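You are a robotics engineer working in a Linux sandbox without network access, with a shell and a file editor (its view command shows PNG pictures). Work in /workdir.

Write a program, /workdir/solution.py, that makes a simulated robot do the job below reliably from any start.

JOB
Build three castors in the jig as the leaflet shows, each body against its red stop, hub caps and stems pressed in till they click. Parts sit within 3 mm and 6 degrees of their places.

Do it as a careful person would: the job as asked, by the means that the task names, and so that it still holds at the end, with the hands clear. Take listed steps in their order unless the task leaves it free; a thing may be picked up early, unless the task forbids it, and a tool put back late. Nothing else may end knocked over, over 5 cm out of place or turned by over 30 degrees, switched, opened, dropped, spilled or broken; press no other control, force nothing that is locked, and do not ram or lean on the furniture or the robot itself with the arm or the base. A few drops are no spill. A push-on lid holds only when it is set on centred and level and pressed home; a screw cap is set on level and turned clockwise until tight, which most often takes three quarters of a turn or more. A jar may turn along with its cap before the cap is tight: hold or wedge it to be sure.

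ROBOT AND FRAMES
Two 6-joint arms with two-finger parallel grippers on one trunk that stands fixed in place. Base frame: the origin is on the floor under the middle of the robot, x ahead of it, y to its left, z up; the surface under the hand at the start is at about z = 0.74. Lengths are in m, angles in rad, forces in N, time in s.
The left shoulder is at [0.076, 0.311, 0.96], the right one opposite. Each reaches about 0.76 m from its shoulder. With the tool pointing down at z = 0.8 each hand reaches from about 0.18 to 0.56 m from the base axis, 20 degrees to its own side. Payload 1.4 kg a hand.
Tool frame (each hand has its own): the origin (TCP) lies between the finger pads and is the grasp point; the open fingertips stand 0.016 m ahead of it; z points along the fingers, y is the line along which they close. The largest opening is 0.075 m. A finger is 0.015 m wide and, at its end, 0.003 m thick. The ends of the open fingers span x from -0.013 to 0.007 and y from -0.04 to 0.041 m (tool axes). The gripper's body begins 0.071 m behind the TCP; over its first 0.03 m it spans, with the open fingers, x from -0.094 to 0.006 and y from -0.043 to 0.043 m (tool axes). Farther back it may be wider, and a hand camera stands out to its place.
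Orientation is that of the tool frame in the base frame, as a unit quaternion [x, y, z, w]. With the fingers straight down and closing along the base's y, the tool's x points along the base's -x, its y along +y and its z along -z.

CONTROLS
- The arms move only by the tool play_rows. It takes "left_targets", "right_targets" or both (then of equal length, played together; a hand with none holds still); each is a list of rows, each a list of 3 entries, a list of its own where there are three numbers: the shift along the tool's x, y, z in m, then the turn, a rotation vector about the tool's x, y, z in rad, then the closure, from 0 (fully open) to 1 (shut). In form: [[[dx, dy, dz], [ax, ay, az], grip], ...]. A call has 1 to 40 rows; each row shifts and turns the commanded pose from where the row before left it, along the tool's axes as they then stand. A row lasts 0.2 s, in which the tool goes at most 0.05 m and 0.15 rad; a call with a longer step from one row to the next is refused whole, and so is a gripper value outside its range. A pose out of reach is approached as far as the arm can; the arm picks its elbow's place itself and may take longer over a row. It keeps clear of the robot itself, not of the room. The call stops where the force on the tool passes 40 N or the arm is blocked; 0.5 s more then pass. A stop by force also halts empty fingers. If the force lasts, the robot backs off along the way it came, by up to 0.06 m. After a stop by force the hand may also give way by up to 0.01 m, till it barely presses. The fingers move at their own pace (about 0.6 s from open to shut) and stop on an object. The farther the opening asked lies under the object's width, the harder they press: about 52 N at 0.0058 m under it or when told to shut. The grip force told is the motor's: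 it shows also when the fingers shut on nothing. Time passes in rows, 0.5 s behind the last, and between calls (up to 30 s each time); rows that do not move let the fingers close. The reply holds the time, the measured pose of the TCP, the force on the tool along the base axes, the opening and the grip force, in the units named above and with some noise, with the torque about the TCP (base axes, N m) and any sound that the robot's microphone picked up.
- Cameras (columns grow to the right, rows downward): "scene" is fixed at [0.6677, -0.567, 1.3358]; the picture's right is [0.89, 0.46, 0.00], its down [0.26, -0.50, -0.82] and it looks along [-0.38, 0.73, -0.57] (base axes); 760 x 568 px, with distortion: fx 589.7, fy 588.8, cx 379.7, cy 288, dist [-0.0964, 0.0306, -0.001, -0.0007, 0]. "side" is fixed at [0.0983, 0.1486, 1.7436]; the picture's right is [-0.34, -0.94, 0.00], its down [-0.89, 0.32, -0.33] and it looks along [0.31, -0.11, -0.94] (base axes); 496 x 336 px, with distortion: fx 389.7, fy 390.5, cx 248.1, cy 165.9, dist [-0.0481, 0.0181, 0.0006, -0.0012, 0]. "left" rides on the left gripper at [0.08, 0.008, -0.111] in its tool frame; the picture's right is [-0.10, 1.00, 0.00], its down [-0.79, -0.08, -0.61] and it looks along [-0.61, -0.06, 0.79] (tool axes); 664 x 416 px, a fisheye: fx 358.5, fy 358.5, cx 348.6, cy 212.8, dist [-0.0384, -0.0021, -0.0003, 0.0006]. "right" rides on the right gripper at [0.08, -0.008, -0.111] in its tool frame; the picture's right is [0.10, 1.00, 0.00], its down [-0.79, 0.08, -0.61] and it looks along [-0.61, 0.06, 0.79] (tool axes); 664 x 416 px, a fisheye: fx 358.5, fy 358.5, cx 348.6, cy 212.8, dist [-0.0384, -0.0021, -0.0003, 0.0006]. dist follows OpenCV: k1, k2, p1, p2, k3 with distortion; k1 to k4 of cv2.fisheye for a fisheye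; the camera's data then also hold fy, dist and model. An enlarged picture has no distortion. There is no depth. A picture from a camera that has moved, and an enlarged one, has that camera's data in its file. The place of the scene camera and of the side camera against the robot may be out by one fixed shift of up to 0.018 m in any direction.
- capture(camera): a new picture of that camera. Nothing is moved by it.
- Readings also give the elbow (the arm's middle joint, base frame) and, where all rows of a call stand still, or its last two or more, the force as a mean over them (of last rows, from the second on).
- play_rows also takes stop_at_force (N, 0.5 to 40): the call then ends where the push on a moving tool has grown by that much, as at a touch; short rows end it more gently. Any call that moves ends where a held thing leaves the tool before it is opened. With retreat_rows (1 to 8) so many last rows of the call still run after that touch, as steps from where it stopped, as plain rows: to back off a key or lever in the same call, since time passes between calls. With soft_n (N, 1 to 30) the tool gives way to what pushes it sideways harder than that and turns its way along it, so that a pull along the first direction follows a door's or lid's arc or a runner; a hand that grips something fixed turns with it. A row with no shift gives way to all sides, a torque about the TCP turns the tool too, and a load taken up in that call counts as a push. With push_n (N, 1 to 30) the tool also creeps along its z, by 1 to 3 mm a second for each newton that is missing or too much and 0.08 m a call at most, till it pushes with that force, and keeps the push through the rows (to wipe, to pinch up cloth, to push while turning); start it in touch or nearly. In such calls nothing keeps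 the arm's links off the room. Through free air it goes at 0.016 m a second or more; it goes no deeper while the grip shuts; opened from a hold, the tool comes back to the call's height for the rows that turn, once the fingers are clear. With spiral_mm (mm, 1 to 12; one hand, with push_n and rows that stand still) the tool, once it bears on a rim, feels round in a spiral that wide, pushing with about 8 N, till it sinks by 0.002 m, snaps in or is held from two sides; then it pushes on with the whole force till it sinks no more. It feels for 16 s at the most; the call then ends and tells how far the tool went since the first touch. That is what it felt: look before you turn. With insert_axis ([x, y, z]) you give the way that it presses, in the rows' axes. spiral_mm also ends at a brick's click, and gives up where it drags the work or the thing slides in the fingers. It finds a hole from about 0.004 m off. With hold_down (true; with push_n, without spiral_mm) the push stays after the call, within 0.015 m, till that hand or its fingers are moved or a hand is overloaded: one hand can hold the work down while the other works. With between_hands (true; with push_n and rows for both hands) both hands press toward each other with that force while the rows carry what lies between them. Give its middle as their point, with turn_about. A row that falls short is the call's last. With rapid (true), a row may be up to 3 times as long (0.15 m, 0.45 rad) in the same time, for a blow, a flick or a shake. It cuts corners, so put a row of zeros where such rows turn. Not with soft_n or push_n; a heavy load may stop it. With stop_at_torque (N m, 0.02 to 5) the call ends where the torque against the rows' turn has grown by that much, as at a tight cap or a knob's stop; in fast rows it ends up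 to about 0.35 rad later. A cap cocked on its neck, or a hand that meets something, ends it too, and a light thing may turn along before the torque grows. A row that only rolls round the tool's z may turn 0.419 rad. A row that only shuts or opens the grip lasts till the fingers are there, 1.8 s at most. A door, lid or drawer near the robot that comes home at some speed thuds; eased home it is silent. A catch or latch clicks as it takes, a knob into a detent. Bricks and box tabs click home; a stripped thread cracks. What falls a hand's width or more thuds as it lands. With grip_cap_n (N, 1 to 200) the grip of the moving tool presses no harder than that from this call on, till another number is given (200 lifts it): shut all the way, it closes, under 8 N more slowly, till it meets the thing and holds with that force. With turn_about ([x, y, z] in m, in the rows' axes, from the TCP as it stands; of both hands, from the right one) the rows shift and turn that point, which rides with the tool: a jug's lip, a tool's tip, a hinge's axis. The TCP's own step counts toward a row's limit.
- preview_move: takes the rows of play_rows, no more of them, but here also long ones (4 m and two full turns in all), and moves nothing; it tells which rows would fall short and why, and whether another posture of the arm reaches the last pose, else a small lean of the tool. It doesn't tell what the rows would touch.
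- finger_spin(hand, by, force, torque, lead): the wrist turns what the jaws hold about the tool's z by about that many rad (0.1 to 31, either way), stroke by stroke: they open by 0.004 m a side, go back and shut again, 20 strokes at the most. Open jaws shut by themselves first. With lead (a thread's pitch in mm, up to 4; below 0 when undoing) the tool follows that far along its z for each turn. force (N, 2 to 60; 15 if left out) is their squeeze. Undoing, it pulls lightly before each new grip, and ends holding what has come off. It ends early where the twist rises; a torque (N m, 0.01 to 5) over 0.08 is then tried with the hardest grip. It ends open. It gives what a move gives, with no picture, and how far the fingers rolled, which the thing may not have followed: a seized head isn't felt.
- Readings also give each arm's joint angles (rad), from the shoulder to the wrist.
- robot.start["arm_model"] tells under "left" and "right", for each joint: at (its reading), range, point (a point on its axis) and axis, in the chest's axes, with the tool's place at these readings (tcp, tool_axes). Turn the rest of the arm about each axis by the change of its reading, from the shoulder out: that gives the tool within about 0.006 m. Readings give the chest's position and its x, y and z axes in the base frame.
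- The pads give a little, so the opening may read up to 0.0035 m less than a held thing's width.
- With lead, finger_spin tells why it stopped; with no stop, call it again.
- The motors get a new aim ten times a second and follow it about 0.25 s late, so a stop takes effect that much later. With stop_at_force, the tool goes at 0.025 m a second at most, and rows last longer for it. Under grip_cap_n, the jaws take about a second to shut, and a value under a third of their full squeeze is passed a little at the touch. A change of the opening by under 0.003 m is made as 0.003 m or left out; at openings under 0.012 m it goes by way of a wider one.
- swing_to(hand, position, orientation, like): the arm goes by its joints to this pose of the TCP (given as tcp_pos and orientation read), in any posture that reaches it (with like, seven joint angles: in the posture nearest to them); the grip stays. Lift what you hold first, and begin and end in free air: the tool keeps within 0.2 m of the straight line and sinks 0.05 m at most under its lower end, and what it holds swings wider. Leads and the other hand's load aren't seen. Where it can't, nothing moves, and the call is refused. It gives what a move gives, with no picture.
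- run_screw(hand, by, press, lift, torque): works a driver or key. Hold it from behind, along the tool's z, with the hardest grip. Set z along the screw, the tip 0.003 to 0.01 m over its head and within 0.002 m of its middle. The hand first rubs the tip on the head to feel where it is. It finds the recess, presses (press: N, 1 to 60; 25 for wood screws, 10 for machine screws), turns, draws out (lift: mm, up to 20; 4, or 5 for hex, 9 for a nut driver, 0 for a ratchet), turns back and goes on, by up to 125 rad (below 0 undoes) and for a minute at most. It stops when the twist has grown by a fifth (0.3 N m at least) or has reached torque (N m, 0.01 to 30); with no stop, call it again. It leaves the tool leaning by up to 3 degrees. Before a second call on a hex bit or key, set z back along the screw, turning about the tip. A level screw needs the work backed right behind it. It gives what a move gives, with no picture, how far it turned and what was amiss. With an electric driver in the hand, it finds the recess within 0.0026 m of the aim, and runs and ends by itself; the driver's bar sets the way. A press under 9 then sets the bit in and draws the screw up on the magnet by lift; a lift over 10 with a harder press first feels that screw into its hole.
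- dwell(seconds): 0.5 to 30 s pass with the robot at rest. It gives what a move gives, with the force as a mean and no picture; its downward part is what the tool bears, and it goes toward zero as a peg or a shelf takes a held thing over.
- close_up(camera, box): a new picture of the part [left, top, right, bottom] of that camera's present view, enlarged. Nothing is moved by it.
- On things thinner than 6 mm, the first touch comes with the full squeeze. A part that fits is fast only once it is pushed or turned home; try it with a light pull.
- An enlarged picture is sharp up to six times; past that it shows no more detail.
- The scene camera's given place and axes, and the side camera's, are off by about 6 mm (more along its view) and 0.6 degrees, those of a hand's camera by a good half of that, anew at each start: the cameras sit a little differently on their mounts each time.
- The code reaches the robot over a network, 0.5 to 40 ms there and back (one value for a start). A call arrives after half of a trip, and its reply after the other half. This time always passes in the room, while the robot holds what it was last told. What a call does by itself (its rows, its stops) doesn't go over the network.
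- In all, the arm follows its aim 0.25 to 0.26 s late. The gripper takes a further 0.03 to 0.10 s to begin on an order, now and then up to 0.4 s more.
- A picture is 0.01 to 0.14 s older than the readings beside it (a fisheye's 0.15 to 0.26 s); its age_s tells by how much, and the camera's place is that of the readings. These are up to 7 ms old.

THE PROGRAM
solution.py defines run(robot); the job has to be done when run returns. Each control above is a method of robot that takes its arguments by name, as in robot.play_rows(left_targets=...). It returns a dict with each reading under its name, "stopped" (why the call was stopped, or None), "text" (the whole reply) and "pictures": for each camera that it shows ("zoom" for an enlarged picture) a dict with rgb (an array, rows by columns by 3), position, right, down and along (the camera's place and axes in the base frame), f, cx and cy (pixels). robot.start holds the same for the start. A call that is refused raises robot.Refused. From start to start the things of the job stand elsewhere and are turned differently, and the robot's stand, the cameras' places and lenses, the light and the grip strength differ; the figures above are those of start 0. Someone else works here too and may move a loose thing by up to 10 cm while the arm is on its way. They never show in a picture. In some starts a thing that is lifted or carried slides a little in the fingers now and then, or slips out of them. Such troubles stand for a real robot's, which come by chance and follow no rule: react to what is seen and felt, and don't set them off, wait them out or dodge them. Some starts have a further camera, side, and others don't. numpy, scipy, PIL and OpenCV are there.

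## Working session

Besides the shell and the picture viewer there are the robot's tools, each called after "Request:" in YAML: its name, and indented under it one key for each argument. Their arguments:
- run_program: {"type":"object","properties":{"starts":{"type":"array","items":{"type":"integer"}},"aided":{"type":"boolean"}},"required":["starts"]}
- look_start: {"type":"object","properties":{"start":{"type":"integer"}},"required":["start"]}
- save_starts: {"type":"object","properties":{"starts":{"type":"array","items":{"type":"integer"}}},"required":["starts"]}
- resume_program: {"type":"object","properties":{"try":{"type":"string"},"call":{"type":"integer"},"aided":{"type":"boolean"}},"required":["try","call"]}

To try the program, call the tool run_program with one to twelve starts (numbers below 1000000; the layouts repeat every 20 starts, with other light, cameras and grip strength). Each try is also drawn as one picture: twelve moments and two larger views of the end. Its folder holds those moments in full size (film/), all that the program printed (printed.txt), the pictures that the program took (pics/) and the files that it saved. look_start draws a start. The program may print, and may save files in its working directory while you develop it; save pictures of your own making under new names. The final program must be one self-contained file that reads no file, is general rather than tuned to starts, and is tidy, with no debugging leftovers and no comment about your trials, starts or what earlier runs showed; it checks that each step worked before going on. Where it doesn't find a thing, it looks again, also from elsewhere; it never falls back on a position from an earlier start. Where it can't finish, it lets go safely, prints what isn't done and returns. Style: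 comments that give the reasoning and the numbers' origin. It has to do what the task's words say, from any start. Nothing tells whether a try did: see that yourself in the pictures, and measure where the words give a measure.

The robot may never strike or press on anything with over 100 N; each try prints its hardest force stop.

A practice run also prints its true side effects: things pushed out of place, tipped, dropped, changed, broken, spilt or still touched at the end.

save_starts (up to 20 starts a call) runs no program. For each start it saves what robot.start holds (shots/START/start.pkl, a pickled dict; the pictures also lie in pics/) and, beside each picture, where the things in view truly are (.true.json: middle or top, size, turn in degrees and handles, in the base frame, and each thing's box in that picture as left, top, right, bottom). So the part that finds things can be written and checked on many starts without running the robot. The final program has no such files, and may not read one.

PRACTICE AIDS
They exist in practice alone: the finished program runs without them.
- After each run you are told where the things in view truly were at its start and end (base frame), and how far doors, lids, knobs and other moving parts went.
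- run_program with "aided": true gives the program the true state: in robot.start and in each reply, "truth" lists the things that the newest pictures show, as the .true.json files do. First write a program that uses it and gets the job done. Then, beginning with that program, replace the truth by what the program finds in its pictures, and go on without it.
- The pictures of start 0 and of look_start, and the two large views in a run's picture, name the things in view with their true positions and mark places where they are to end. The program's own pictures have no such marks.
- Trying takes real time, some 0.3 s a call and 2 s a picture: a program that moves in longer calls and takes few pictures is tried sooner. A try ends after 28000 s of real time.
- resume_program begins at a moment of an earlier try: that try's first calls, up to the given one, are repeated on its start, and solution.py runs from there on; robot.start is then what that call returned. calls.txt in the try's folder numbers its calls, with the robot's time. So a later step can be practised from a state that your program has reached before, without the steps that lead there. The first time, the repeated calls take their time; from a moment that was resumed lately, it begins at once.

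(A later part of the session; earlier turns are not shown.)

```bash
cd /workdir && cat src/40_bench.py src/50_handling.py
```

```text
# ---------------------------------------------------------------- the bench
# From here on all poses are in the jig's frame. The board, which carries the jig and the leaflet's
# stand, was measured in pictures from above.

GROUND = [block(-190, 410, -315, 315, -40, 0, 9), block(-900, 900, -900, 900, -60, -BOARD / MM, 9)]
LEAFLET = Solid(MM * np.array([(x, y, z) for y in (-220, 215) for x, z in ((200, 0), (410, 0), (410, 330), (380, 330))]), 15 * MM)
# Whatever else lies on the table keeps a hand's width from the board; it is taken as 7 cm high.
CLUTTER = block(-400, 600, -800, -420, -10, 70, 20 * MM)
# The forks of a stem's cradle, in the frame of the stem (x down).
FORKS = [block(0, 17, -9, 9, z, z + 4, 2 * MM) for z in (13, 38)]

UPRIGHT = np.eye(4)
CRADLED = pose(rot(EY * np.pi / 2), (0, 0, 17 * MM))


def toppled(rim, end, length):
    """The lie of a round thing that rests on the rim of its head and on its end; its z points along x."""
    slope = np.arctan2(rim - end, length)
    return pose(rot(EY * (np.pi / 2 + slope)), (0, 0, rim * np.cos(slope)))


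AXLE_LYING = toppled(10 * MM, 4 * MM, 60 * MM)


def ground(P):
    """The height of what lies under these points: the table, the board or the jig's plate."""
    def within(solid):
        return ((solid.corners.min(0) < P) & (P < solid.corners.max(0)))[..., :2].all(-1)
    return np.where(within(JIG.solids[0]), PLATE, np.where(within(GROUND[0]), 0.0, -BOARD))


def clearance(moving, fixed, enough):
    """The least gap between two lists of (solid, pose), or `enough` if it is more."""
    if not moving or not fixed:
        return enough
    centres, radii = zip(*[(np.array([apply(T, s.middle) for s, T in items]), np.array([s.radius for s, _ in items]))
                           for items in (moving, fixed)])
    apart = np.linalg.norm(centres[0][:, None] - centres[1], axis=2) - radii[0][:, None] - radii[1]
    least = enough
    for i, j in np.argwhere(apart < enough):
        (a, A), (b, B) = moving[i], fixed[j]
        D = inv(B) @ A
        if b.distance(apply(D, a.middle)) - a.radius < least:
            least = min(least, b.distance(apply(D, a.points)).min())
            if len(b.points) > 8:
                least = min(least, a.distance(apply(inv(D), b.points)).min())
    return least


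def root_of(cov):
    values, vectors = np.linalg.eigh(cov)
    return vectors * np.sqrt(np.maximum(values, 0))


class Thing:
    """A loose part: its pose T as last seen, and how it lies on a level surface at height `level`."""

    def __init__(self, shape, place, lie=UPRIGHT):
        self.shape, self.nest = shape, None
        self.rest(place, lie)

    def rest(self, place, lie):
        self.T, self.lie, self.level = place @ lie, lie, place[2, 3]

    def place(self):
        """The level frame under the thing."""
        P = self.T @ inv(self.lie)
        return flat(*P[:2, 3], self.level, heading(P[:3, 0]))

    def middle(self):
        ends = corners(self.solids())
        return (ends.min(0) + ends.max(0)) / 2

    def solids(self, T=None):
        return [(s, self.T if T is None else T) for s in self.shape.solids]

    def forks(self):
        return [(s, self.T) for s in FORKS] if self.lie is CRADLED else []


class View:
    """What a hand's camera sees from where it stands. If the jig shows, it sets the camera's pose right."""

    def __init__(self, bench, arm, close=None):
        self.bench, self.arm, self.pictures = bench, arm, []
        self.camera, self.cov = arm.calibration.camera(arm.angles)
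        self.hand = [(s, inv(arm.calibration.mount) @ T) for s, T in hand_solids(arm.opening)[:7]]
        self.add(close)

    def add(self, close=None):
        """Takes the whole picture, or an enlarged one that holds the given points."""
        arm = self.arm
        self.pictures.append(self.take(close))
        fit = Fit(self.pictures, JIG, inv(self.camera), 1.3 * root_of(self.cov), self.cover(jig=False))
        note('jig', self, fit)  # DEV
        self.anchor(fit, learn=close is None)

    def anchor(self, fit, learn):
        calibration = self.arm.calibration
        self.anchored = fit.count >= 40 and fit.share > 0.55
        if self.anchored:
            self.camera, self.cov = inv(fit.T), fit.cov
            if learn:
                calibration.learn(self.arm.angles, self.camera, fit.own_cov)
        self.arm.drift = self.camera @ inv(calibration.camera(self.arm.angles)[0])

    def take(self, points=None):
        arm = self.arm
        if points is None:
            return Picture(arm.call('capture', camera=arm.side)['pictures'][arm.side])
        u = arm.lens.project(apply(inv(self.camera), points))
        if not self.pictures:
            # A view's first picture has to show enough of the jig as well, if that can be had.
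            jig = visible_edges(arm.lens, JIG, inv(self.camera), self.cover(jig=False))[1]
            both = np.vstack([u, jig[np.argsort(np.abs(jig - u.mean(0)).max(1))[:60]]])
            u = both if np.ptp(both, axis=0).max() < arm.lens.height else u
        half = float(np.clip(np.ptp(u, axis=0).max() / 2 + 12, 56, arm.lens.height / 2 - 2))
        middle = np.clip((u.min(0) + u.max(0)) / 2, half + 1, np.array([arm.lens.width, arm.lens.height]) - half - 1)
        box = np.r_[middle - half, middle + half].round().astype(int).tolist()
        return Picture(arm.call('close_up', camera=arm.side, box=box)['pictures']['zoom'])

    def cover(self, but=None, jig=True):
        """All that may stand in the way of the view, in the camera's frame."""
        arm, back = self.arm, inv(self.camera)
        items = list(self.hand)
        if arm.held is not None and arm.held is not but:
            items += arm.held.solids(inv(arm.calibration.mount) @ arm.grasp)
        others = [item for thing in self.bench.standing() if thing is not but for item in thing.solids()]
        if jig:
            rings = [] if but is not None and but.shape is AXLE else JIG.rings
            others += [(s, np.eye(4)) for s in JIG.solids[1:] + rings]
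        return items + [(s, back @ T) for s, T in others]

    def fit(self, thing, T, root):
        """Fits a thing that should be at T, unsure by `root` along and about the jig's axes."""
        own = adjoint(pose(T[:3, :3].T)) @ root
        both = np.c_[own, adjoint(inv(T)) @ root_of(self.cov)]
        fit = Fit(self.pictures, thing.shape, inv(self.camera) @ T, root_of(both @ both.T), self.cover(thing))
        fit.seen = self.camera @ fit.T
        note('fit', self, fit)  # DEV
        return fit

    def resting(self, thing, sd, yaw_sd=4 * DEG):
        """Looks for a thing where it was last; if it is there, its pose is brought up to date."""
        fit = self.fit(thing, thing.place() @ thing.lie, spread([sd, sd, 0.3 * MM], [0.3 * DEG, 0.3 * DEG, yaw_sd]))
        if fit:
            thing.T = fit.seen
        return fit

    def shows(self, thing):
        """Whether the thing's place is near and nearly all in sight."""
        T = inv(self.camera) @ thing.T
        count = len(visible_edges(self.pictures[0], thing.shape, T, self.cover(thing), border=20)[0])
        return norm(T[:3, 3]) < 0.33 and count > 0.8 * len(visible_edges(self.pictures[0], thing.shape, T, [], -500)[0]) > 0

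    def enlarged(self, thing):
        """This view with a close-up of the thing in place of its earlier ones."""
        del self.pictures[1:]
        self.add(corners(thing.solids()))
        return self

    def in_hand(self):
        """Measures how the held thing sits in the fingers. The pads fix it sideways; it may slide or pivot."""
        arm = self.arm
        tool = inv(arm.calibration.mount)
        back = adjoint(inv(arm.grasp) @ shift(0, 0, 10 * MM))
        for scale in (1, 3):
            root = back @ spread(np.array([1.2 * scale, 0.4, 1.2 * scale]) * MM, np.array([1, 2 * scale, scale]) * DEG)
            fit = Fit(self.pictures, arm.held.shape, tool @ arm.grasp, root, self.hand)
            note('held', self, fit)  # DEV
            if fit:
                arm.grasp = arm.calibration.mount @ fit.T
                return True
        return False


def corners(items):
    return np.vstack([apply(T, s.corners) for s, T in items])


class Bench:
    """All that is known to stand on the table."""

    def __init__(self, arms):
        self.arms, self.things = arms, []
        self.fixtures = [(s, np.eye(4)) for s in GROUND + [LEAFLET, CLUTTER] + JIG.solids + JIG.rings]

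    def standing(self):
        return [t for t in self.things if all(t is not arm.held for arm in self.arms)]

    def obstacles(self, arm, but=None, others=True):
        items = list(self.fixtures)
        for thing in self.standing():
            items += thing.forks() + (thing.solids() if thing is not but else [])
        for other in self.arms:
            if others and other is not arm:
                items += self.hand(other, other.tool(), other.opening)
        return items

    @staticmethod
    def hand(arm, T, opening):
        items = [(s, T @ P) for s, P in hand_solids(opening)]
        return items + (arm.held.solids(T @ arm.grasp) if arm.held is not None else [])

    def raised(self, arm, a, height):
        """The angles with the hand that much higher, drawn in towards the shoulder if need be."""
        T = moved(arm.tool(a), EZ * height)
        inward = unit((apply(arm.calibration.chest, arm.linkage.foot) - T[:3, 3]) * [1, 1, 0])
        for back in np.arange(0, 0.15, 0.01):
            b = arm.solve(moved(T, inward * back))
            if b is not None:
                return b
        return a

    def travel(self, arm, goal, opening=None):
        """Takes the arm to these angles by the lowest way that is clear, so that nothing can fall far."""
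        if not arm.in_step:
            arm.get_in_step()
        obstacles = self.obstacles(arm)
        widest = max(arm.opening, opening or 0)
        start, routes = arm.angles, []
        heights = [arm.tool(a)[2, 3] for a in (start, goal)]
        for level in [-1] + list(np.arange(min(heights) + 0.02, 0.26, 0.02)):
            via = [self.raised(arm, a, level - z) if level > z else a for a, z in zip((start, goal), heights)]
            path = [start, *via, goal]
            samples = [a for p, q in zip(path, path[1:]) for a in np.linspace(p, q, int(np.abs(q - p).max() / 0.03) + 2)[1:]]
            poses = np.array([arm.tool(a) for a in samples])
            ends = [arm.tool(a)[:3, 3] for a in (start, goal)]
            spare = 0.0
            for T in poses:
                # Near its ends the way is as tight as they are; in between the hand trails by a centimetre.
                wanted = min(16 * MM, 0.3 * min(norm(T[:3, 3] - end) for end in ends))
                spare = min(spare, clearance(self.hand(arm, T, widest), obstacles, wanted) - wanted)
                if routes and spare < routes[-1][0]:
                    break
            else:
                routes.append((spare, path))
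            if spare >= 0:
                break
        spare, path = routes[-1]
        if spare < -12 * MM:
            raise Trouble('no clear way for the hand')
        arm.follow(path[1:], closure=None if opening is None else float(np.clip(1 - opening / WIDEST, 0, 1)))

# ---------------------------------------------------------------- grips

def pinch(tilt, height, beyond=None):
    """The tool's pose with its pads on the z axis, leaning outward (towards x) by tilt.

    The lower corner of the fingertip is at `height`, the leading one reaches `beyond` the axis.
    """
    R = rot(-EY * tilt) @ FINGERS_DOWN
    tips = np.array([(FINGER_FRONT, 0, FINGER[0][0]), (FINGER[0][1], 0, FINGER[0][0])]) * MM @ R.T
    beyond = (6 * np.cos(tilt) + 4 * abs(np.sin(tilt))) * MM if beyond is None else beyond
    way = -1 if tilt < 0 else 1
    return pose(R, (way * (beyond - (way * tips[:, 0]).max()), 0, height - tips[:, 2].min()))


def upright_grips(height, tilts, at=np.eye(4), beyond=None):
    # A lean of 15 degrees puts the wrist over the fingertips; more lean reaches farther but sees worse.
    return [(at @ pinch(tilt * DEG, height, beyond), ((tilt - 15) / 30)**2) for tilt in tilts]


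# For each part: the width where it is held, the room for the open fingers on each side, the squeeze
# in N, and the tool's poses in its frame, each with a cost.
HANDLING = {
    # Above the lowest 5 mm, which sink into the nest's ring.
    WHEEL: (50 * MM, 8 * MM, 30, upright_grips(5 * MM, range(0, 50, 8))),
    # By the flat sides of the socket's block, which square it, short of where it widens.
    BODY: (21.8 * MM, 7 * MM, 60, upright_grips(3 * MM, range(0, 42, 8), shift(-40 * MM, -23 * MM, 0), 11 * MM)),
    CAP: (22 * MM, 9 * MM, 200, upright_grips(1.8 * MM, range(8, 50, 6))),
    # The steep grips near the tip stand a fallen axle up, those across its middle only carry it.
    AXLE: (8 * MM, 12 * MM, 30, upright_grips(34 * MM, range(0, 57, 8))
           + [(pinch(t * DEG, 40 * MM, 4.3 * MM), 3) for t in (58, 62, -52, -56, -60)]
           + [(pinch(t * DEG, 22 * MM, 5 * MM), 1 + abs(abs(t) - 96) / 15) for t in (96, -96, 84, -84, 110, -110, 122, -72)]),
    # By the outer end, 2.5 mm short of the cradle's fork.
    STEM: (11 * MM, 9 * MM, 200, [(pose(rot(-EY * np.pi / 2)) @ pinch(t * DEG, -(4 + t / 9) * MM, 10.5 * MM), ((t - 32) / 20)**2)
                                  for t in range(14, 46, 6)]),
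}
RELEASE_ROOM = 5 * MM
# In the tool's frame: the stem's axis when the fingers' straight edge lies on its shank, 5 mm up from their tips.
SHANK = np.array([FINGER_FRONT + 5.5, 0, 11]) * MM
# The least bend of the elbow to take a part and to fit one. Nearly stretched, the arm sags unevenly
# and lands 2 mm off; bent by 0.75 rad and more, it lands within 1 mm.
BEND_TO_TAKE, BEND_TO_FIT = 0.4, 0.7


def spins(shape, T):
    """The turns about its axis that leave a part the same and the pads upright."""
    if shape is BODY or shape is STEM:
        return [0.0]
    return np.arange(0, 360, 12) * DEG if abs(T[2, 2]) > 0.7 else [0.0, np.pi]


class Lost(Trouble):
    """A part is not where it was."""

    def __init__(self, thing):
        super().__init__(f'a {thing.shape.name} is not where it was')
        self.thing = thing


class Seat:
    """Where a part ends: its pose, the way it goes in and from how far, and its point that must hit."""

    def __init__(self, T, direction, depth, capture, mouth=(0, 0, 0), let_go=0.0, turn=0.0):
        self.T, self.direction, self.depth, self.mouth = T, np.array(direction, float), depth, np.array(mouth, float)
        self.capture, self.let_go = capture, let_go
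        self.target = apply(T, self.mouth) - self.direction * depth
        self.turned = T @ flat(0, 0, 0, turn) @ inv(T)

    def release(self):
        return moved(self.T, -self.direction * self.let_go)


class Hands:
    """Takes parts, carries them and puts them down or in."""

    def __init__(self, bench):
        self.bench, self.working = bench, None

    # -- planning

    @staticmethod
< truncated lines 326-335 >
...tacles, 8 * MM)
        if beside < 2 * MM:
            return None
        posture = 0.03 / arm.linkage.room(a)**2 + 0.15 / (arm.linkage.bend(a) - bend + 0.25)**2
        return 2 * (1 - beside / (8 * MM)) + posture + 0.15 * a[5]**2 + 0.5 * a[4]**2

    def holds(self, arm, thing, T, room, bend, only=None):
        """For each grip that the arm can take on the thing at T: the least cost and the tool's pose."""
        obstacles = self.bench.obstacles(arm, but=thing, others=False)
        opening, found = min(HANDLING[thing.shape][0] + 2 * room, WIDEST), {}
        for i, (grip, cost) in enumerate(HANDLING[thing.shape][3]):
            if only is None or i in only:
                for spin in spins(thing.shape, T):
                    tool = T @ flat(0, 0, 0, spin) @ grip
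                    awkward = self.hold_cost(arm, tool, opening, bend, obstacles) if tool[2, 2] < -0.3 else None
                    if awkward is not None and (i not in found or awkward + cost / 2 < found[i][0]):
                        found[i] = (awkward + cost / 2, tool)
        return found

    def takes(self, thing, T):
        return {arm: self.holds(arm, thing, T, HANDLING[thing.shape][1], BEND_TO_TAKE) for arm in self.bench.arms}

    def transfer(self, thing, takes, goal, bend=BEND_TO_FIT):
        """The best (cost, arm, tool where it takes, tool where it lets go), or None."""
        ways = []
        for arm, start in takes.items():
            for i, (cost, tool) in self.holds(arm, thing, goal, RELEASE_ROOM, bend, only=start).items():
                ways.append((cost + start[i][0] + 0.3 * (arm is not self.working), arm, start[i][1], tool))
        return min(ways, key=lambda w: w[0], default=None)

    # -- moving

    def park(self, arm):
        """Drawn in, at about the height of the start, straight ahead of its own shoulder."""
        outward = np.sign(arm.linkage.foot[1]) * 12 * DEG
        T = pose(rot(EZ * outward) @ FINGERS_DOWN, arm.linkage.foot + rot(EZ * outward) @ (0.27, 0, 0.02))
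        self.bench.travel(arm, arm.linkage.inverse(T))

    def use(self, arm):
        if self.working not in (None, arm):
            self.park(self.working)
        self.working = arm

    def hover(self, arm, tool, lift, opening=None):
        a = arm.solve(moved(tool, lift))
        if a is None:
            a = arm.solve(tool)
            if a is None:
                raise Trouble('out of reach')
            a = self.bench.raised(arm, a, lift[2])
        self.bench.travel(arm, a, opening)

    def grip(self, arm, thing, tool):
        """Looks from above, goes down, looks again between the fingers and shuts them."""
        bench = self.bench
        width, room, arm.squeeze, _ = HANDLING[thing.shape]
        grip = inv(thing.T) @ tool
        over = corners(thing.solids())[:, 2].max() - corners([(FINGERS[1][0], tool)])[:, 2].min()
        self.use(arm)
        self.hover(arm, tool, EZ * (over + 22 * MM), min(width + 2 * room, WIDEST))
        view = View(bench, arm)
        for other in bench.standing():
            # Someone may have moved a neighbour to where the fingers are going.
            if other is not thing and other.nest is None and norm(other.middle() - thing.middle()) < 0.15 and view.shows(other):
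                if not view.resting(other, 3 * MM) and not view.enlarged(other).resting(other, 3 * MM):
                    raise Lost(other)
        view.resting(thing, 5 * MM, 8 * DEG)
        if not view.enlarged(thing).resting(thing, 1.5 * MM):
            raise Lost(thing)
        tool = thing.T @ grip
        above = moved(tool, EZ * (over + 8 * MM))
        arm.follow(arm.line(arm.tool(), above) + arm.line(above, tool), 8 * MM, free=False)
        for attempt in range(4):
            if not View(bench, arm, corners(thing.solids())).resting(thing, 1.5 * MM, 2 * DEG):
                arm.glide(moved(arm.tool(), EZ * (over + 22 * MM)))
                raise Lost(thing)
            pads = apply(arm.tool(), (0, 0, 12 * MM))
            miss = apply(thing.T @ grip, (0, 0, 12 * MM)) - pads
            note('pick miss', miss * 1e3, gap(arm.tool(), thing.T @ grip)[3:] / DEG)  # DEV
            if (np.abs(miss) < np.array([1.4, 1.4, 1.0]) * MM * (1 + attempt / 3)).all() or attempt == 3:
                break
            arm.follow(arm.steer(pads, miss + EZ * 6 * MM, miss), 3 * MM, free=False)
        grasp = inv(arm.tool()) @ thing.T
        arm.set_opening(width + 5 * MM)
        arm.set_opening(0)
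        note('shut', arm.opening, arm.reply[arm.side + '_finger_force'])  # DEV
        # The pads give by up to 3.5 mm.
        if not -4 * MM < arm.opening - width < 1.5 * MM:
            arm.set_opening(width + 2 * room)
            arm.glide(moved(arm.tool(), EZ * (over + 22 * MM)))
            raise Lost(thing)
        bench.fixtures += thing.forks()
        arm.held, arm.grasp = thing, self.squared(grasp, grip)

    def pick(self, arm, thing, tool):
        self.grip(arm, thing, tool)
        arm.follow(arm.line(arm.tool(), moved(arm.tool(), EZ * 25 * MM)), 8 * MM)

    @staticmethod
    def squared(grasp, grip):
        """Of the part's offset from the planned grip, the shut pads leave what lies in their plane."""
        return nudge(gap(np.eye(4), grasp @ grip) * [1, 0, 1, 0, 1, 0]) @ inv(grip)

    @staticmethod
    def bringing(arm, tool, T):
        """The pose near `tool` that puts the held part at T; a round part may be turned any way about its axis."""
        if arm.held.shape is not BODY:
            now = tool[:3, :3] @ arm.grasp[:3, :3]
            T = pose(swing(now[:, 2], T[:3, 2]) @ now, T[:3, 3])
        return T @ inv(arm.grasp)

    def let_go(self, arm, back=np.zeros(3)):
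        """Opens where the hand stands and goes up until it is clear of the part."""
        thing = arm.held
        arm.relax()
        thing.T = arm.tool() @ arm.grasp
        width, room = HANDLING[thing.shape][:2]
        arm.held = None
        arm.set_opening(width + 2 * RELEASE_ROOM)
        tool = arm.tool()
        over = corners(thing.solids())[:, 2].max() - corners([(FINGERS[1][0], tool)])[:, 2].min()
        aside = moved(tool, back)
        a = self.bench.raised(arm, arm.solve(aside, 0.0), over + 25 * MM)
        arm.follow(arm.line(tool, aside) + arm.line(aside, arm.tool(a)), 8 * MM)

    def set_down(self, arm, tool, place, lie):
        thing = arm.held
        self.hover(arm, tool, EZ * 25 * MM)
        view = View(self.bench, arm)
        view.add(corners(thing.solids(arm.tool() @ arm.grasp)))
        self.look_at_held(arm, view)
        tool = self.bringing(arm, tool, place @ lie)
        above = moved(tool, EZ * 10 * MM)
        arm.follow(arm.line(arm.tool(), above) + arm.line(above, moved(tool, -EZ * 2.5 * MM)), 4 * MM, free=False)
        note('set down', (arm.tool()[2, 3] - tool[2, 3]) * 1e3, arm.load(tool[:3, 3]))  # DEV
        self.let_go(arm)
        thing.rest(place, lie)

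    @staticmethod
    def holding(arm):
        return abs(arm.opening - HANDLING[arm.held.shape][0]) < 4.5 * MM

    def look_at_held(self, arm, view):
        if not self.holding(arm):
            raise Trouble(f'the {arm.held.shape.name} has left the fingers')
        view.in_hand()

    def line_up(self, arm, seat, tool, aside):
        """Brings the held part to 3 mm before its seat. Returns its mouth and by how much that still misses.

        An approach lands within about 0.8 mm, differently each time; it is repeated until one lands well."""
        target = seat.target + aside
        entry = moved(seat.turned @ seat.T, target - apply(seat.turned @ seat.T, seat.mouth))
        near = self.bringing(arm, tool, moved(entry, -seat.direction * 3 * MM))
        far = moved(near, -seat.direction * 9 * MM)
        path = arm.line(arm.tool(), far) + arm.line(far, near)
        for attempt in range(12):
            arm.follow(path, 4 * MM)
            self.look_at_held(arm, View(self.bench, arm, self.surroundings(arm, seat)))
            mouth = apply(arm.tool() @ arm.grasp, seat.mouth)
            ahead = (target - mouth) @ seat.direction
            miss = target - mouth - seat.direction * ahead
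            askew = norm(gap(arm.tool(), self.bringing(arm, arm.tool(), entry))[3:])
            note('line up', 'ahead', ahead * 1e3, 'miss', miss * 1e3, 'askew', askew / DEG)  # DEV
            if askew > (1.2 + 0.15 * attempt) * DEG or norm(miss) > 4 * MM:
                near = self.bringing(arm, arm.tool(), moved(entry, -seat.direction * 3 * MM))
                far = moved(near, -seat.direction * 9 * MM)
                path = arm.line(arm.tool(), far) + arm.line(far, near)
            elif norm(miss) < seat.capture * (0.45 + 0.04 * attempt) and ahead < 7 * MM:
                return mouth, miss
            else:
                way = 0.85 * miss + seat.direction * (ahead - 3 * MM)
                path = arm.steer(mouth, way - seat.direction * 8 * MM, way)
        raise Trouble(f'the {arm.held.shape.name} would not line up')

    @staticmethod
    def surroundings(arm, seat):
        """The held part, and the nest under it."""
        nest = [(JIG.rings[int(round(seat.T[1, 3] / PITCH)) + 1], np.eye(4))]
        return corners(arm.held.solids(arm.tool() @ arm.grasp) + nest)

    @staticmethod
    def depth(arm, seat, force=0.0):
        mouth = apply(arm.tool() @ arm.grasp, seat.mouth)
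        return (mouth - arm.give(mouth, force * seat.direction) - seat.target) @ seat.direction

    def enter(self, arm, seat, tool):
        """Gets the part started. What pictures tell worst is the distance, so further tries go round the aim."""
        across = np.linalg.svd(seat.direction[None])[2][1:]
        sight = across @ (seat.target - apply(arm.tool(), arm.calibration.mount[:3, 3]))
        along = unit(sight @ across)
        for i, j in ((0, 0), (1, 0), (-1, 0), (0, 1), (0, -1), (0, 0), (2, 0), (-2, 0)):
            aside = 0.8 * MM * (i * along + j * np.cross(seat.direction, along))
            mouth, miss = self.line_up(arm, seat, tool, aside)
            trial = min(7 * MM, seat.depth + 2 * MM)
            arm.follow(arm.steer(mouth, 0.4 * miss + seat.direction * (trial - self.depth(arm, seat))), 1.2 * MM, free=False)
            slack, pushing = arm.aim.copy(), arm.pushing(mouth, seat.direction)
            for force in (0, 1.5, 3):
                if force:
                    arm.play(np.linspace(arm.aim, slack + force * pushing, 4)[1:])
                note('tried', aside * 1e3, force, self.depth(arm, seat, force) * 1e3, arm.load(seat.target))  # DEV
                if self.depth(arm, seat, force) > min(4.5 * MM, seat.depth - 0.3 * MM):
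                    return
            self.look_at_held(arm, View(self.bench, arm, self.surroundings(arm, seat)))  # DEV
            note('blocked at', (apply(arm.tool() @ arm.grasp, seat.mouth) - seat.target) * 1e3)  # DEV
            arm.relax()
            arm.glide(moved(arm.tool(), -seat.direction * 10 * MM), 4 * MM, free=False)
        raise Trouble(f'the {arm.held.shape.name} would not go in')

    def slide_home(self, arm, seat):
        end = moved(seat.release(), seat.direction * (0 if seat.let_go else 1.5 * MM))
        down, home = (self.bringing(arm, arm.tool(), T) for T in (moved(seat.turned @ end, -seat.direction * 4 * MM), end))
        arm.follow(arm.line(arm.tool(), down) + arm.line(down, home), 4 * MM, free=False)
        note('home', (self.depth(arm, seat) - seat.depth) * 1e3, arm.load(seat.target))  # DEV

    def press(self, arm, seat):
        """Pushes ever harder until there is a click, and eases off again."""
        arm.relax()
        point = apply(arm.tool(), (0, 0, 12 * MM))
        stroke = max(seat.depth - self.depth(arm, seat), 0) + 1 * MM
        slack = arm.aim + arm.steer(point, seat.direction * stroke)[0] - arm.angles
        pushing = arm.pushing(point, seat.direction)
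        for force in range(3, 34, 3):
            arm.play(np.linspace(arm.aim, slack + force * pushing, 4)[1:])
            note('press', force, arm.load(point), arm.reply[arm.side + '_force'], (apply(arm.tool(), (0, 0, .012)) - point) * 1e3, (self.depth(arm, seat, force) - seat.depth) * 1e3)  # DEV
            if arm.clicked():
                break
        arm.play(np.linspace(arm.aim, slack, 3 + force // 3)[1:])

    @staticmethod
    def vice(stem, tilt):
        """The tool's pose with one pad behind the red stop and the other's straight edge on the stem's shank."""
        R = rot(-EZ * np.pi / 2) @ rot(-EY * tilt) @ FINGERS_DOWN
        shank, collar = apply(stem.T, np.outer((16 * MM, COLLAR), EZ))
        return pose(R, np.r_[(collar[0] + STOP_BACK) / 2, shank[1:]] - R @ SHANK)

    def clamp(self, stem, bite):
        """Presses a started stem home with the fingers as a vice, between its collar and the back of the stop.

        The jig lies loose and slides at some 10 N, less than a stem takes; the vice puts no load on it."""
        bench, ways = self.bench, []
        for arm, tilt in itertools.product(bench.arms, np.arange(4, 17, 3) * DEG):
            cost = self.hold_cost(arm, self.vice(stem, tilt), WIDEST, BEND_TO_TAKE, bench.obstacles(arm, stem, False))
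            if cost is not None:
                ways.append((cost + (tilt / (8 * DEG) - 1)**2, arm, tilt))
        if not ways:
            raise Trouble('no hand can press the stem')
        _, arm, tilt = min(ways, key=lambda w: w[0])
        self.use(arm)
        arm.squeeze = 200
        self.hover(arm, moved(self.vice(stem, tilt), -EY * 2 * MM), EZ * 55 * MM, WIDEST)
        if not View(bench, arm).enlarged(stem).resting(stem, 1.5 * MM, 2 * DEG):
            raise Trouble('the stem is not to be seen')
        beside = moved(self.vice(stem, tilt), -EY * 2 * MM)
        above = moved(beside, EZ * 45 * MM)
        arm.follow(arm.line(arm.tool(), above) + arm.line(above, beside), 6 * MM, free=False)
        for attempt in range(6):
            View(bench, arm, corners(stem.solids() + [(FINGERS[1][0], arm.tool())])).resting(stem, 1.2 * MM, 1.5 * DEG)
            edge = apply(arm.tool(), SHANK)
            miss = apply(self.vice(stem, tilt), SHANK) - edge
            note('vice miss', miss * 1e3, gap(arm.tool(), self.vice(stem, tilt))[3:] / DEG)  # DEV
            if miss[1] < 0.4 * MM and abs(miss[0]) < 4 * MM and abs(miss[2]) < 3 * MM:
                break
            arm.follow(arm.steer(edge, miss + np.array([0, -2.5, 6]) * MM, miss + EY * bite), 2 * MM, free=False)
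        arm.set_opening(STOP_BACK - apply(stem.T, EZ * COLLAR)[0] + 4 * MM)
        arm.set_opening(0)
        arm.play([], rest=2)
        note('clamped', arm.opening * 1e3, arm.reply[arm.side + '_finger_force'], arm.load(edge), arm.sounds)  # DEV
        # Drawn away from the shank before it opens, the finger cannot swing the body off its stop again.
        arm.follow(arm.steer(edge, -EY * 2.5 * MM), 2 * MM, free=False)
        arm.set_opening(WIDEST)
        up = self.bench.raised(arm, arm.angles, 55 * MM)
        arm.follow(arm.line(arm.tool(), arm.tool(up)), 6 * MM)
```

```bash
cd /workdir && sed -n 76,96p src/50_handling.py; sed -n 1,24p src/30_arm.py; cat src/55_lookout.py src/60_job.py
```

```text
    def __init__(self, bench):
        self.bench, self.working = bench, None

    # -- planning

    @staticmethod
    def hold_cost(arm, tool, opening, bend, obstacles):
        """How awkward it is for the open hand to stand there; None if it cannot."""
        a = arm.solve(tool, 0.1)
        if a is None or arm.linkage.bend(a) < bend or arm.solve(moved(tool, EZ * 0.05), 0.03) is None:
            return None
        hand = [(s, tool @ P) for s, P in hand_solids(opening)]
        if clearance(hand, obstacles, 0.6 * MM) < 0.5 * MM:
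            return None
        # What lies under the fingertips is known well; with the hand lifted, what stands beside them tells.
        beside = clearance([(s, moved(T, EZ * 8 * MM)) for s, T in hand], obstacles, 8 * MM)
        if beside < 2 * MM:
            return None
        posture = 0.03 / arm.linkage.room(a)**2 + 0.15 / (arm.linkage.bend(a) - bend + 0.25)**2
        return 2 * (1 - beside / (8 * MM)) + posture + 0.15 * a[5]**2 + 0.5 * a[4]**2


# ---------------------------------------------------------------- arms

JOINTS = [0, 1, 3, 4, 5, 6]                    # of the seven that are read, the third is a dummy
STRAIGHT = np.array([0, 0, 0, 0, np.pi / 2, 0])
FINGERS_DOWN = np.diag([-1.0, 1.0, -1.0])
STIFFNESS = np.array([80, 80, 80, 10, 10, 10])  # N m/rad: motor torque over lag, pressing on the board
FRICTION = np.array([3.5, 10, 9, 6, 7, 7]) * 1e-3    # rad by which a sliding joint trails its aim
FLEX = np.array([1.5, 1.5, 1.5, 9, 12, 12]) * 1e-3   # rad/(N m) that a link gives behind its motor
PLAY = np.array([2.5, 0.7, 0.7, 1.2, 1.5, 1.0]) * 1e-3   # rad of backlash and such that no model tells


class Trouble(Exception):
    """A step did not go as it should have."""


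class Stopped(Trouble):
    """The robot ended a move early."""


class Hopeless(Trouble):
    """Another try would not help."""



# ---------------------------------------------------------------- looking round

COUNTS = {WHEEL: 6, BODY: 3, CAP: 3, STEM: 3, AXLE: 3}
# Where each hand looks to see its half of the bench: x and y in mm, azimuth and slant in degrees.
ROUND = {'right': ((-110, -300, 30, 15), (60, -300, -20, 25), (-40, -170, 0, 10)),
         'left': ((-110, -60, -30, 10), (90, -40, 20, 30), (90, 210, -20, 20), (-100, 210, 20, 5))}


class Lookout:
    """Finds the jig and the parts with the hands' cameras."""

    def __init__(self, robot, bench, hands):
        self.robot, self.bench, self.hands = robot, bench, hands
        self.view = None

    def locate_jig(self):
        """A first guess of the jig's place from whichever camera shows it best."""
        pictures = [Picture(data) for data in self.robot.start['pictures'].values()]
        fits = [(find_jig(p, p.read_pose), p) for p in pictures]
        fit, picture = max(fits, key=lambda f: f[0].share**2 * f[0].count)
        if fit.share < 0.5:
            raise Trouble('the jig is not to be seen')
        T = picture.read_pose @ fit.T
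        jig = flat(*T[:2, 3], TABLE_Z + BOARD, heading(T[:3, 0]))
        for arm in self.bench.arms:
            arm.calibration = Calibration(arm.linkage, inv(jig) @ arm.chest, arm.calibration.mount)

    def viewpoint(self, arm, target, distance, azimuth=0.0, slant=15 * DEG):
        """Cost and angles of a pose that shows the target in the clear band over the fingertips, about as wished."""
        sight = np.array([-np.sin(20 * DEG), 0, np.cos(20 * DEG)])
        obstacles = self.bench.obstacles(arm, others=False)
        options = []
        for turn, tilt in itertools.product(np.arange(-120, 121, 15) * DEG, np.arange(-30, 51, 8) * DEG):
            R = rot(EZ * turn) @ rot(-EY * tilt) @ FINGERS_DOWN
            tool = pose(R, target - R @ (sight * distance + arm.calibration.mount[:3, 3]))
            a = arm.solve(tool, 0.15)
            if a is not None:
                options.append((wrap(turn - azimuth)**2 + 6 * (tilt + 20 * DEG - slant)**2, a, tool))
        for cost, a, tool in sorted(options, key=lambda o: o[0]):
            if tool[2, 3] > 0.11 and clearance(self.bench.hand(arm, tool, WIDEST), obstacles, 0.025) >= 0.025:
                return cost, a
        return np.inf, None

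    def look(self, target, azimuth=0.0, slant=25 * DEG, distance=0.27, arms=None):
        """A view of the target from the hand that suits best, or None. Shut, the fingers hide least."""
        options = [(*self.viewpoint(arm, target, distance, azimuth, slant), arm) for arm in arms or self.bench.arms]
        _, a, arm = min(options, key=lambda o: o[0] + 0.6 * (o[2] is not self.hands.working))
        if a is None:
            return None
        self.hands.use(arm)
        self.bench.travel(arm, a, 0.0)
        self.view = View(self.bench, arm)
        return self.view

    def calibrate(self, arm):
        """Finds the camera's place on the hand by the fingers, and the arm's errors by the jig."""
        self.hands.use(arm)
        calibration, own = arm.calibration, np.sign(arm.linkage.foot[1])
        for target in ((-0.03, 0, 0), (-0.06, own * 0.08, 0), (-0.1, own * 0.15, 0)):
            a = self.viewpoint(arm, np.array(target), 0.30, slant=25 * DEG)[1]
            if a is None:
                continue
            self.bench.travel(arm, a, WIDEST)
            view = View(self.bench, arm)
            view.pictures.append(view.take(apply(view.camera @ inv(calibration.mount), OPEN_FINGERS.samples[:, :3])))
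            mount = calibration.mount
            fingers = Fit(view.pictures, OPEN_FINGERS, inv(mount), adjoint(mount) @ spread(3.5 * MM, 0.3 * DEG))
            jig = find_jig(view.pictures[0], view.pictures[0].read_pose, view.hand)
            note('fingers', view, fingers, gap(mount, inv(fingers.T)) * 1e3)  # DEV
            note('jig', view, jig)  # DEV
            if fingers.share > 0.5 and jig.share > 0.55:
                back = adjoint(fingers.T)
                calibration.sightings.clear()
                calibration.set_mount(inv(fingers.T), back @ (fingers.cov + spread(0.2 * MM, 0.1 * DEG)**2) @ back.T)
                view.anchor(jig, learn=True)
                return
        raise Trouble(f'the {arm.side} camera does not show the jig')

    def confirm(self, thing):
        """Whether a doubtful find is borne out by a close-up, for which the hand goes nearer if need be."""
        if self.view is None or not self.view.shows(thing):
            self.look(thing.middle(), slant=30 * DEG)
        if self.view is None:
            return False
        clear = clearness([self.view.enlarged(thing).resting(thing, 2.5 * MM)])
        note('confirm', thing.shape.name, clear, thing.T[:3, 3].round(3) * 1e3)  # DEV
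        return clear > 0.52

    def missing(self, shape):
        return COUNTS[shape] - sum(thing.shape is shape for thing in self.bench.things)

    def find(self, views, shapes, area=SEARCHED):
        """Adds to the bench what is missing of these shapes and shows in the views."""
        views, bench = [view for view in views if view is not None], self.bench
        for shape in shapes:
            for lie, yaws in LIES[shape]:
                doubts = 0
                for clear, thing in candidates(bench, views, shape, lie, yaws, area) if self.missing(shape) else []:
                    others = [item for other in bench.standing() for item in other.solids()]
                    if self.missing(shape) and doubts < 3 and clearance(thing.solids(), others, 0.0) > -2 * MM:
                        if clear > 0.72 or self.confirm(thing):
                            bench.things.append(thing)
                        else:
                            doubts += 1

    def search(self, shapes, rounds=3):
        """Looks over the whole bench; while something is missing, again from other sides."""
        for turn, more in ((0, 0), (-45, 15), (45, 15))[:rounds]:
            if not any(self.missing(shape) for shape in shapes):
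                break
            views = []
            for arm in self.bench.arms[::-1]:
                if not arm.calibration.sightings:
                    self.calibrate(arm)
                for x, y, azimuth, slant in ROUND[arm.side]:
                    views.append(self.look(np.array([x, y, 0]) * MM, (azimuth + turn) * DEG, (slant + more) * DEG, 0.28, [arm]))
            self.find(views, shapes)

    def search_near(self, shape, where):
        """A part that was moved or dropped is within some 12 cm of where it was."""
        x, y = np.clip(where[:2], (-0.17, -0.36), (0.15, 0.3))
        views = [self.look(np.array([x + dx, y, 0]), azimuth * DEG, slant * DEG, 0.29)
                 for dx, azimuth, slant in ((0.04, -25, 25), (-0.03, 25, 10))]
        self.find(views, [shape], np.r_[where[0] + np.array([-0.13, 0.13]), where[1] + np.array([-0.13, 0.13])])

# ---------------------------------------------------------------- the job

# The leaflet's order, and the height at which each part ends over the board.
LEVELS = np.cumsum([NEST_FLOOR, WHEEL_HEIGHT, BODY_HEIGHT, WHEEL_HEIGHT])
AXLE_TIP = PLATE + AXLE_LENGTH
STEPS = [(AXLE, PLATE), (WHEEL, LEVELS[0]), (BODY, LEVELS[1]), (WHEEL, LEVELS[2]), (CAP, LEVELS[3] + 1.2 * MM), (STEM, None)]
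IN_SOCKET = CRADLED.copy()      # lies as in its cradle, but has no forks under it


class Job:
    def __init__(self, robot):
        self.sounds = []
        self.arms = [Arm(robot, side, self.sounds) for side in ('left', 'right')]
        self.bench = Bench(self.arms)
        self.hands = Hands(self.bench)
        self.lookout = Lookout(robot, self.bench, self.hands)
        self.castors, self.faults = [[], [], []], []

    def seat(self, nest, step=None):
        """The seat for a part of this castor, the next one if no step is named."""
        castor = self.castors[nest]
        step = len(castor) if step is None else step
        shape, level = STEPS[step]
        y = (nest - 1) * PITCH
        if shape is STEM:
            T = castor[2].place() @ pose(rot(EY * np.pi / 2), SOCKET + EX * (STEM_PIN - STEM_LENGTH))
            return Seat(T, T[:3, 2], STEM_PIN, 1.5 * MM, EZ * STEM_LENGTH)
        if shape is AXLE:
            return Seat(flat(0, y, level), -EZ, NEST_FLOOR - PLATE, 1.5 * MM)
        # The first wheel is let go with the fingertips just over the ring, and sinks the last 2.5 mm.
        # The body goes down turned 4 degrees away from its stop, lest it land on it.
        seat = Seat(flat(0, y, level), -EZ, AXLE_TIP - level, (2 if shape is WHEEL else 1.4) * MM,
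                    let_go=2.5 * MM * (step == 1), turn=-4 * DEG * (shape is BODY))
        seat.target[:2] = apply(castor[0].T, EZ * AXLE_LENGTH)[:2]
        return seat

    # -- getting a part within reach

    def places(self, thing, lie):
        """Free spots on the strip of board in front of the jig, which both arms reach."""
        others = [item for t in self.bench.standing() if t is not thing for item in t.solids()]
        spots = [np.array([x, y, 0]) * MM for y in (-40, -90, 10, 60, -130, 110) for x in (-115, -145)]
        yaws = np.arange(0, 360, 30) if lie is not UPRIGHT else (0, -30, 30, -60, 60) if thing.shape is BODY else (0,)
        free = [spot for spot in spots if clearance([(drum(40, 0, 20), shift(*spot))], others, 0.02) >= 0.02]
        middle = corners(thing.solids(lie)).mean(0) * [1, 1, 0]
        return [flat(*spot, yaw * DEG) @ shift(*-middle) for spot in free[:5] for yaw in yaws]

    def detour(self, thing, takes, goal):
        """The first leg (way, place, lie) of the best route by one stop on the board, or else by two."""
        hands, routes = self.hands, []
        ready = LIES[thing.shape][thing.shape is STEM][0]
        stops = [(hands.transfer(thing, hands.takes(thing, place @ ready), goal), place) for place in self.places(thing, ready)]
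        stops = [(way[0], place) for way, place in stops if way is not None]
        for cost, place in stops:
            first = hands.transfer(thing, takes, place @ ready, BEND_TO_TAKE)
            if first is not None:
                routes.append((first[0] + cost, first, place, ready))
        for place in [] if routes or thing.lie is CRADLED else self.places(thing, thing.lie):
            first = hands.transfer(thing, takes, place @ thing.lie, BEND_TO_TAKE)
            onward = hands.takes(thing, place @ thing.lie) if first is not None else {}
            for cost, stop in stops:
                second = hands.transfer(thing, onward, stop @ ready, BEND_TO_TAKE)
                if second is not None:
                    routes.append((first[0] + second[0] + cost, first, place, thing.lie))
        return min(routes, key=lambda r: r[0], default=None)

    def fetch(self, shape, nest):
        """The part that is easiest to bring to the nest, and the way. If none has one, one is moved first."""
        hands, goal = self.hands, self.seat(nest).release()
        for _ in range(4):
            free = [(t, hands.takes(t, t.T)) for t in self.bench.things if t.shape is shape and t.nest is None]
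            ways = [(hands.transfer(thing, takes, goal), thing) for thing, takes in free]
            note('ways', shape.name, nest, [way and (round(way[0], 1), way[1].side) for way, _ in ways])  # DEV
            way, thing = min(ways, key=lambda w: w[0][0] if w[0] else np.inf)
            if way is not None and way[0] < 7:
                return thing, way
            routes = [(route, t) for t, takes in free for route in [self.detour(t, takes, goal)] if route is not None]
            route, relayed = min(routes, key=lambda r: r[0][0], default=((np.inf,), None))
            if way is not None and way[0] < route[0] + 2:
                return thing, way
            if relayed is None:
                break
            _, (_, arm, take, tool), place, lie = route
            note('detour', route[0], arm.side, relayed.T[:3, 3] * 1e3, place[:3, 3] * 1e3, heading(place[:3, 0]) / DEG, lie is UPRIGHT)  # DEV
            hands.pick(arm, relayed, take)
            hands.set_down(arm, tool, place, lie)
        raise Trouble(f'no {shape.name} can be brought to the nest')

    # -- building

    def insert(self, thing, nest, way):
        bench, hands, castor = self.bench, self.hands, self.castors[nest]
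        _, arm, take, tool = way
        hands.pick(arm, thing, take)
        seat = self.seat(nest)
        hands.hover(arm, tool, -seat.direction * (seat.depth - seat.let_go + 25 * MM) + EZ * 12 * MM * (thing.shape is STEM))
        view = View(bench, arm)
        view.add(hands.surroundings(arm, seat))
        hands.look_at_held(arm, view)
        if castor:
            bearer = castor[2 if thing.shape is STEM else 0]
            view.resting(bearer, 0.6 * MM, 2 * DEG)
            note('bearer', bearer.T[:3, 3] * 1e3, heading(bearer.T[:3, 0]) / DEG)  # DEV
            seat = self.seat(nest)
        hands.enter(arm, seat, tool)
        self.drive(arm, seat)

    def drive(self, arm, seat):
        """Takes a started part the rest of the way and lets go. Whether it sits is for the next look to tell."""
        thing = arm.held
        if seat.depth > 10 * MM:
            self.hands.slide_home(arm, seat)
        if thing.shape is CAP:
            self.hands.press(arm, seat)
        self.hands.let_go(arm, -seat.direction * 12 * MM * (thing.shape is STEM))
        self.bench.things.remove(thing)

    def sitting(self, nest, view):
        """The next part of this castor and how far it is short of home, if the view shows it on its way in."""
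        castor, seat = self.castors[nest], self.seat(nest)
        shape = STEPS[len(castor)][0]
        lie = IN_SOCKET if shape is STEM else UPRIGHT
        thing = Thing(shape, seat.T @ inv(lie), lie)
        view.add(corners(thing.solids() + [item for part in castor for item in part.solids()]))
        root = spread((0.8 + 1.2 * np.abs(seat.direction)) * MM, np.array([1.5, 1.5, 4]) * DEG)
        for short in np.arange(0, max(seat.depth - 3 * MM, MM), 6 * MM):
            fit = view.fit(thing, moved(seat.T, -seat.direction * short), root)
            off = apply(fit.seen, seat.mouth) - apply(seat.T, seat.mouth)
            short = -off @ seat.direction
            askew = norm(fit.seen[:3, 2] - seat.T[:3, 2])
            note('sitting', shape.name, clearness([fit]), off * 1e3, askew / DEG, gap(seat.T, fit.seen)[5] / DEG)  # DEV
            if clearness([fit]) > 0.45 and norm(off + short * seat.direction) < 3.5 * MM and askew < 5 * DEG:
                short = short if short > 2.5 * MM else 0.0
                thing.rest(moved(seat.T, -seat.direction * short) @ inv(lie), lie)
                view.resting(thing, 0.8 * MM)
                self.bench.things.append(thing)
                for part in castor[:3:2]:
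                    view.resting(part, 0.6 * MM, 2 * DEG)
                return thing, short
        return None, None

    def look_at(self, nest, azimuth):
        return self.lookout.look(np.array([-0.015, (nest - 1) * PITCH, 0.04]), azimuth * DEG, 40 * DEG)

    def drive_again(self, thing, nest, step):
        """Takes hold of a part that is stuck on its way in, where it is."""
        ways = [(cost, arm, tool) for arm, holds in self.hands.takes(thing, thing.T).items() for cost, tool in holds.values()]
        if not ways:
            raise Trouble(f'the {thing.shape.name} cannot be taken hold of again')
        _, arm, tool = min(ways, key=lambda w: w[0])
        self.hands.grip(arm, thing, tool)
        self.drive(arm, self.seat(nest, step))

    def off_stop(self, nest, view):
        """The gap between the body and its red stop, 30 mm from the axle; None if the body does not show."""
        body = self.castors[nest][2]
        if view is not None and view.enlarged(body).resting(body, 0.6 * MM, 3 * DEG):
            return 2.5 * MM - apply(body.T, (2 * MM, -30 * MM, 0))[0]
        return None

    def put_in(self, nest):
        """One try at the next part of this castor. Says whether it is home."""
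        castor, lookout = self.castors[nest], self.lookout
        shape = STEPS[len(castor)][0]
        thing, short = None, None
        if self.unseen:
            # A part that went out of sight at the nest may have dropped into its place by itself.
            for azimuth in (0, -35):
                view = None if thing is not None else self.look_at(nest, azimuth)
                if view is not None:
                    thing, short = self.sitting(nest, view)
            if thing is None:
                lookout.search_near(shape, self.seat(nest).target)
            self.unseen = False
        if thing is None:
            if all(t.nest is not None for t in self.bench.things if t.shape is shape):
                lookout.search([shape])
            if all(t.nest is not None for t in self.bench.things if t.shape is shape):
                raise Hopeless(f'no {shape.name} is to be found')
            thing, way = self.fetch(shape, nest)
            self.sounds.clear()
            self.insert(thing, nest, way)
            self.unseen = True
            thing, short = self.sitting(nest, View(self.bench, self.hands.working))
            self.unseen = thing is None
        if thing is None:
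            return False
        if shape is STEM:
            for bite in (0.6 * MM, 1.3 * MM, 0.6 * MM, 2 * MM):
                self.hands.clamp(thing, bite)
                loose = self.off_stop(nest, View(self.bench, self.hands.working))
                note('off stop', loose and loose * 1e3, heading(castor[2].T[:3, 0]) / DEG)  # DEV
                if self.hands.working.clicked() and (loose is None or loose < 0.9 * MM):
                    break
        elif short > 0 and shape is not CAP or shape is CAP and not self.arms[0].clicked():
            self.unseen = True
            self.drive_again(thing, nest, len(castor))
            return False
        if shape is STEM and not self.arms[0].clicked():
            self.faults.append(f'the stem of castor {nest + 1} was not heard to click')
        thing.nest = nest
        castor.append(thing)
        return True

    def recover(self, trouble, nest):
        """Empties the hand safely, and finds again what has been lost."""
        bench, hands, arm = self.bench, self.hands, self.hands.working
        lost = trouble.thing if isinstance(trouble, Lost) else None
        if not arm.in_step:
            arm.get_in_step()
        if arm.held is not None:
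            thing, seat = arm.held, self.seat(nest)
            thing.T = arm.tool() @ arm.grasp
            off = apply(thing.T, seat.mouth) - seat.target
            if not hands.holding(arm):
                arm.held, lost = None, thing
                self.unseen = norm(off) < 0.06
            elif off @ seat.direction > 2 * MM and norm(np.cross(off, seat.direction)) < 4 * MM:
                hands.let_go(arm)
                bench.things.remove(thing)
                self.unseen = True
            else:
                self.put_aside(arm)
        if lost is not None:
            bench.things.remove(lost)
            if not self.unseen:
                self.lookout.search_near(lost.shape, lost.T[:3, 3])

    def put_aside(self, arm):
        """Sets the held part down on the nearest free spot, lying as nearly as may be as it is held."""
        thing, options = arm.held, []
        obstacles = self.bench.obstacles(arm, others=False)
        for lie in {id(lie): lie for lie, _ in LIES[thing.shape] if lie is not CRADLED}.values():
            for place in self.places(thing, lie):
                for turn in np.arange(-60, 61, 30) * DEG:
                    tool = self.hands.bringing(arm, flat(0, 0, 0, turn) @ arm.tool(), place @ lie)
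                    cost = self.hands.hold_cost(arm, tool, arm.opening + 2 * RELEASE_ROOM, BEND_TO_TAKE, obstacles)
                    if cost is not None:
                        options.append((cost + 3 * norm(gap(arm.tool(), tool)[3:]), tool, place, lie))
        if not options:
            raise Hopeless(f'there is no place to put the {thing.shape.name} down')
        self.hands.set_down(arm, *min(options, key=lambda o: o[0])[1:])

    def add_part(self, nest):
        trouble, self.unseen = None, False
        for _ in range(10):
            try:
                if trouble is not None:
                    self.recover(trouble, nest)
                trouble = None
                if self.put_in(nest):
                    return
            except Hopeless:
                raise
            except Trouble as new:
                note('TROUBLE', repr(new))  # DEV
                trouble = new
        raise Hopeless(str(trouble or 'it does not stay in its place'))

    def build(self):
        self.lookout.locate_jig()
        for arm in self.arms:
            arm.get_in_step()
        self.hands.park(self.arms[0])
        self.lookout.search(list(COUNTS))
        for step, (shape, _) in enumerate(STEPS):
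            for nest, castor in enumerate(self.castors):
                if len(castor) == step:
                    try:
                        self.add_part(nest)
                        note('DONE', shape.name, nest, self.hands.working.reply['time_s'])  # DEV
                    except Hopeless as trouble:
                        self.faults.append(f'castor {nest + 1} lacks its {shape.name} and all after it: {trouble}')
                        self.empty_hands()

    def empty_hands(self):
        for arm in self.arms:
            if arm.held is not None:
                self.put_aside(arm)


def run(robot):
    job = Job(robot)
    try:
        job.build()
        job.hands.park(job.hands.working)
    except Trouble as trouble:
        job.faults.append(str(trouble))
    for fault in job.faults:
        print('Not done:', fault)
```

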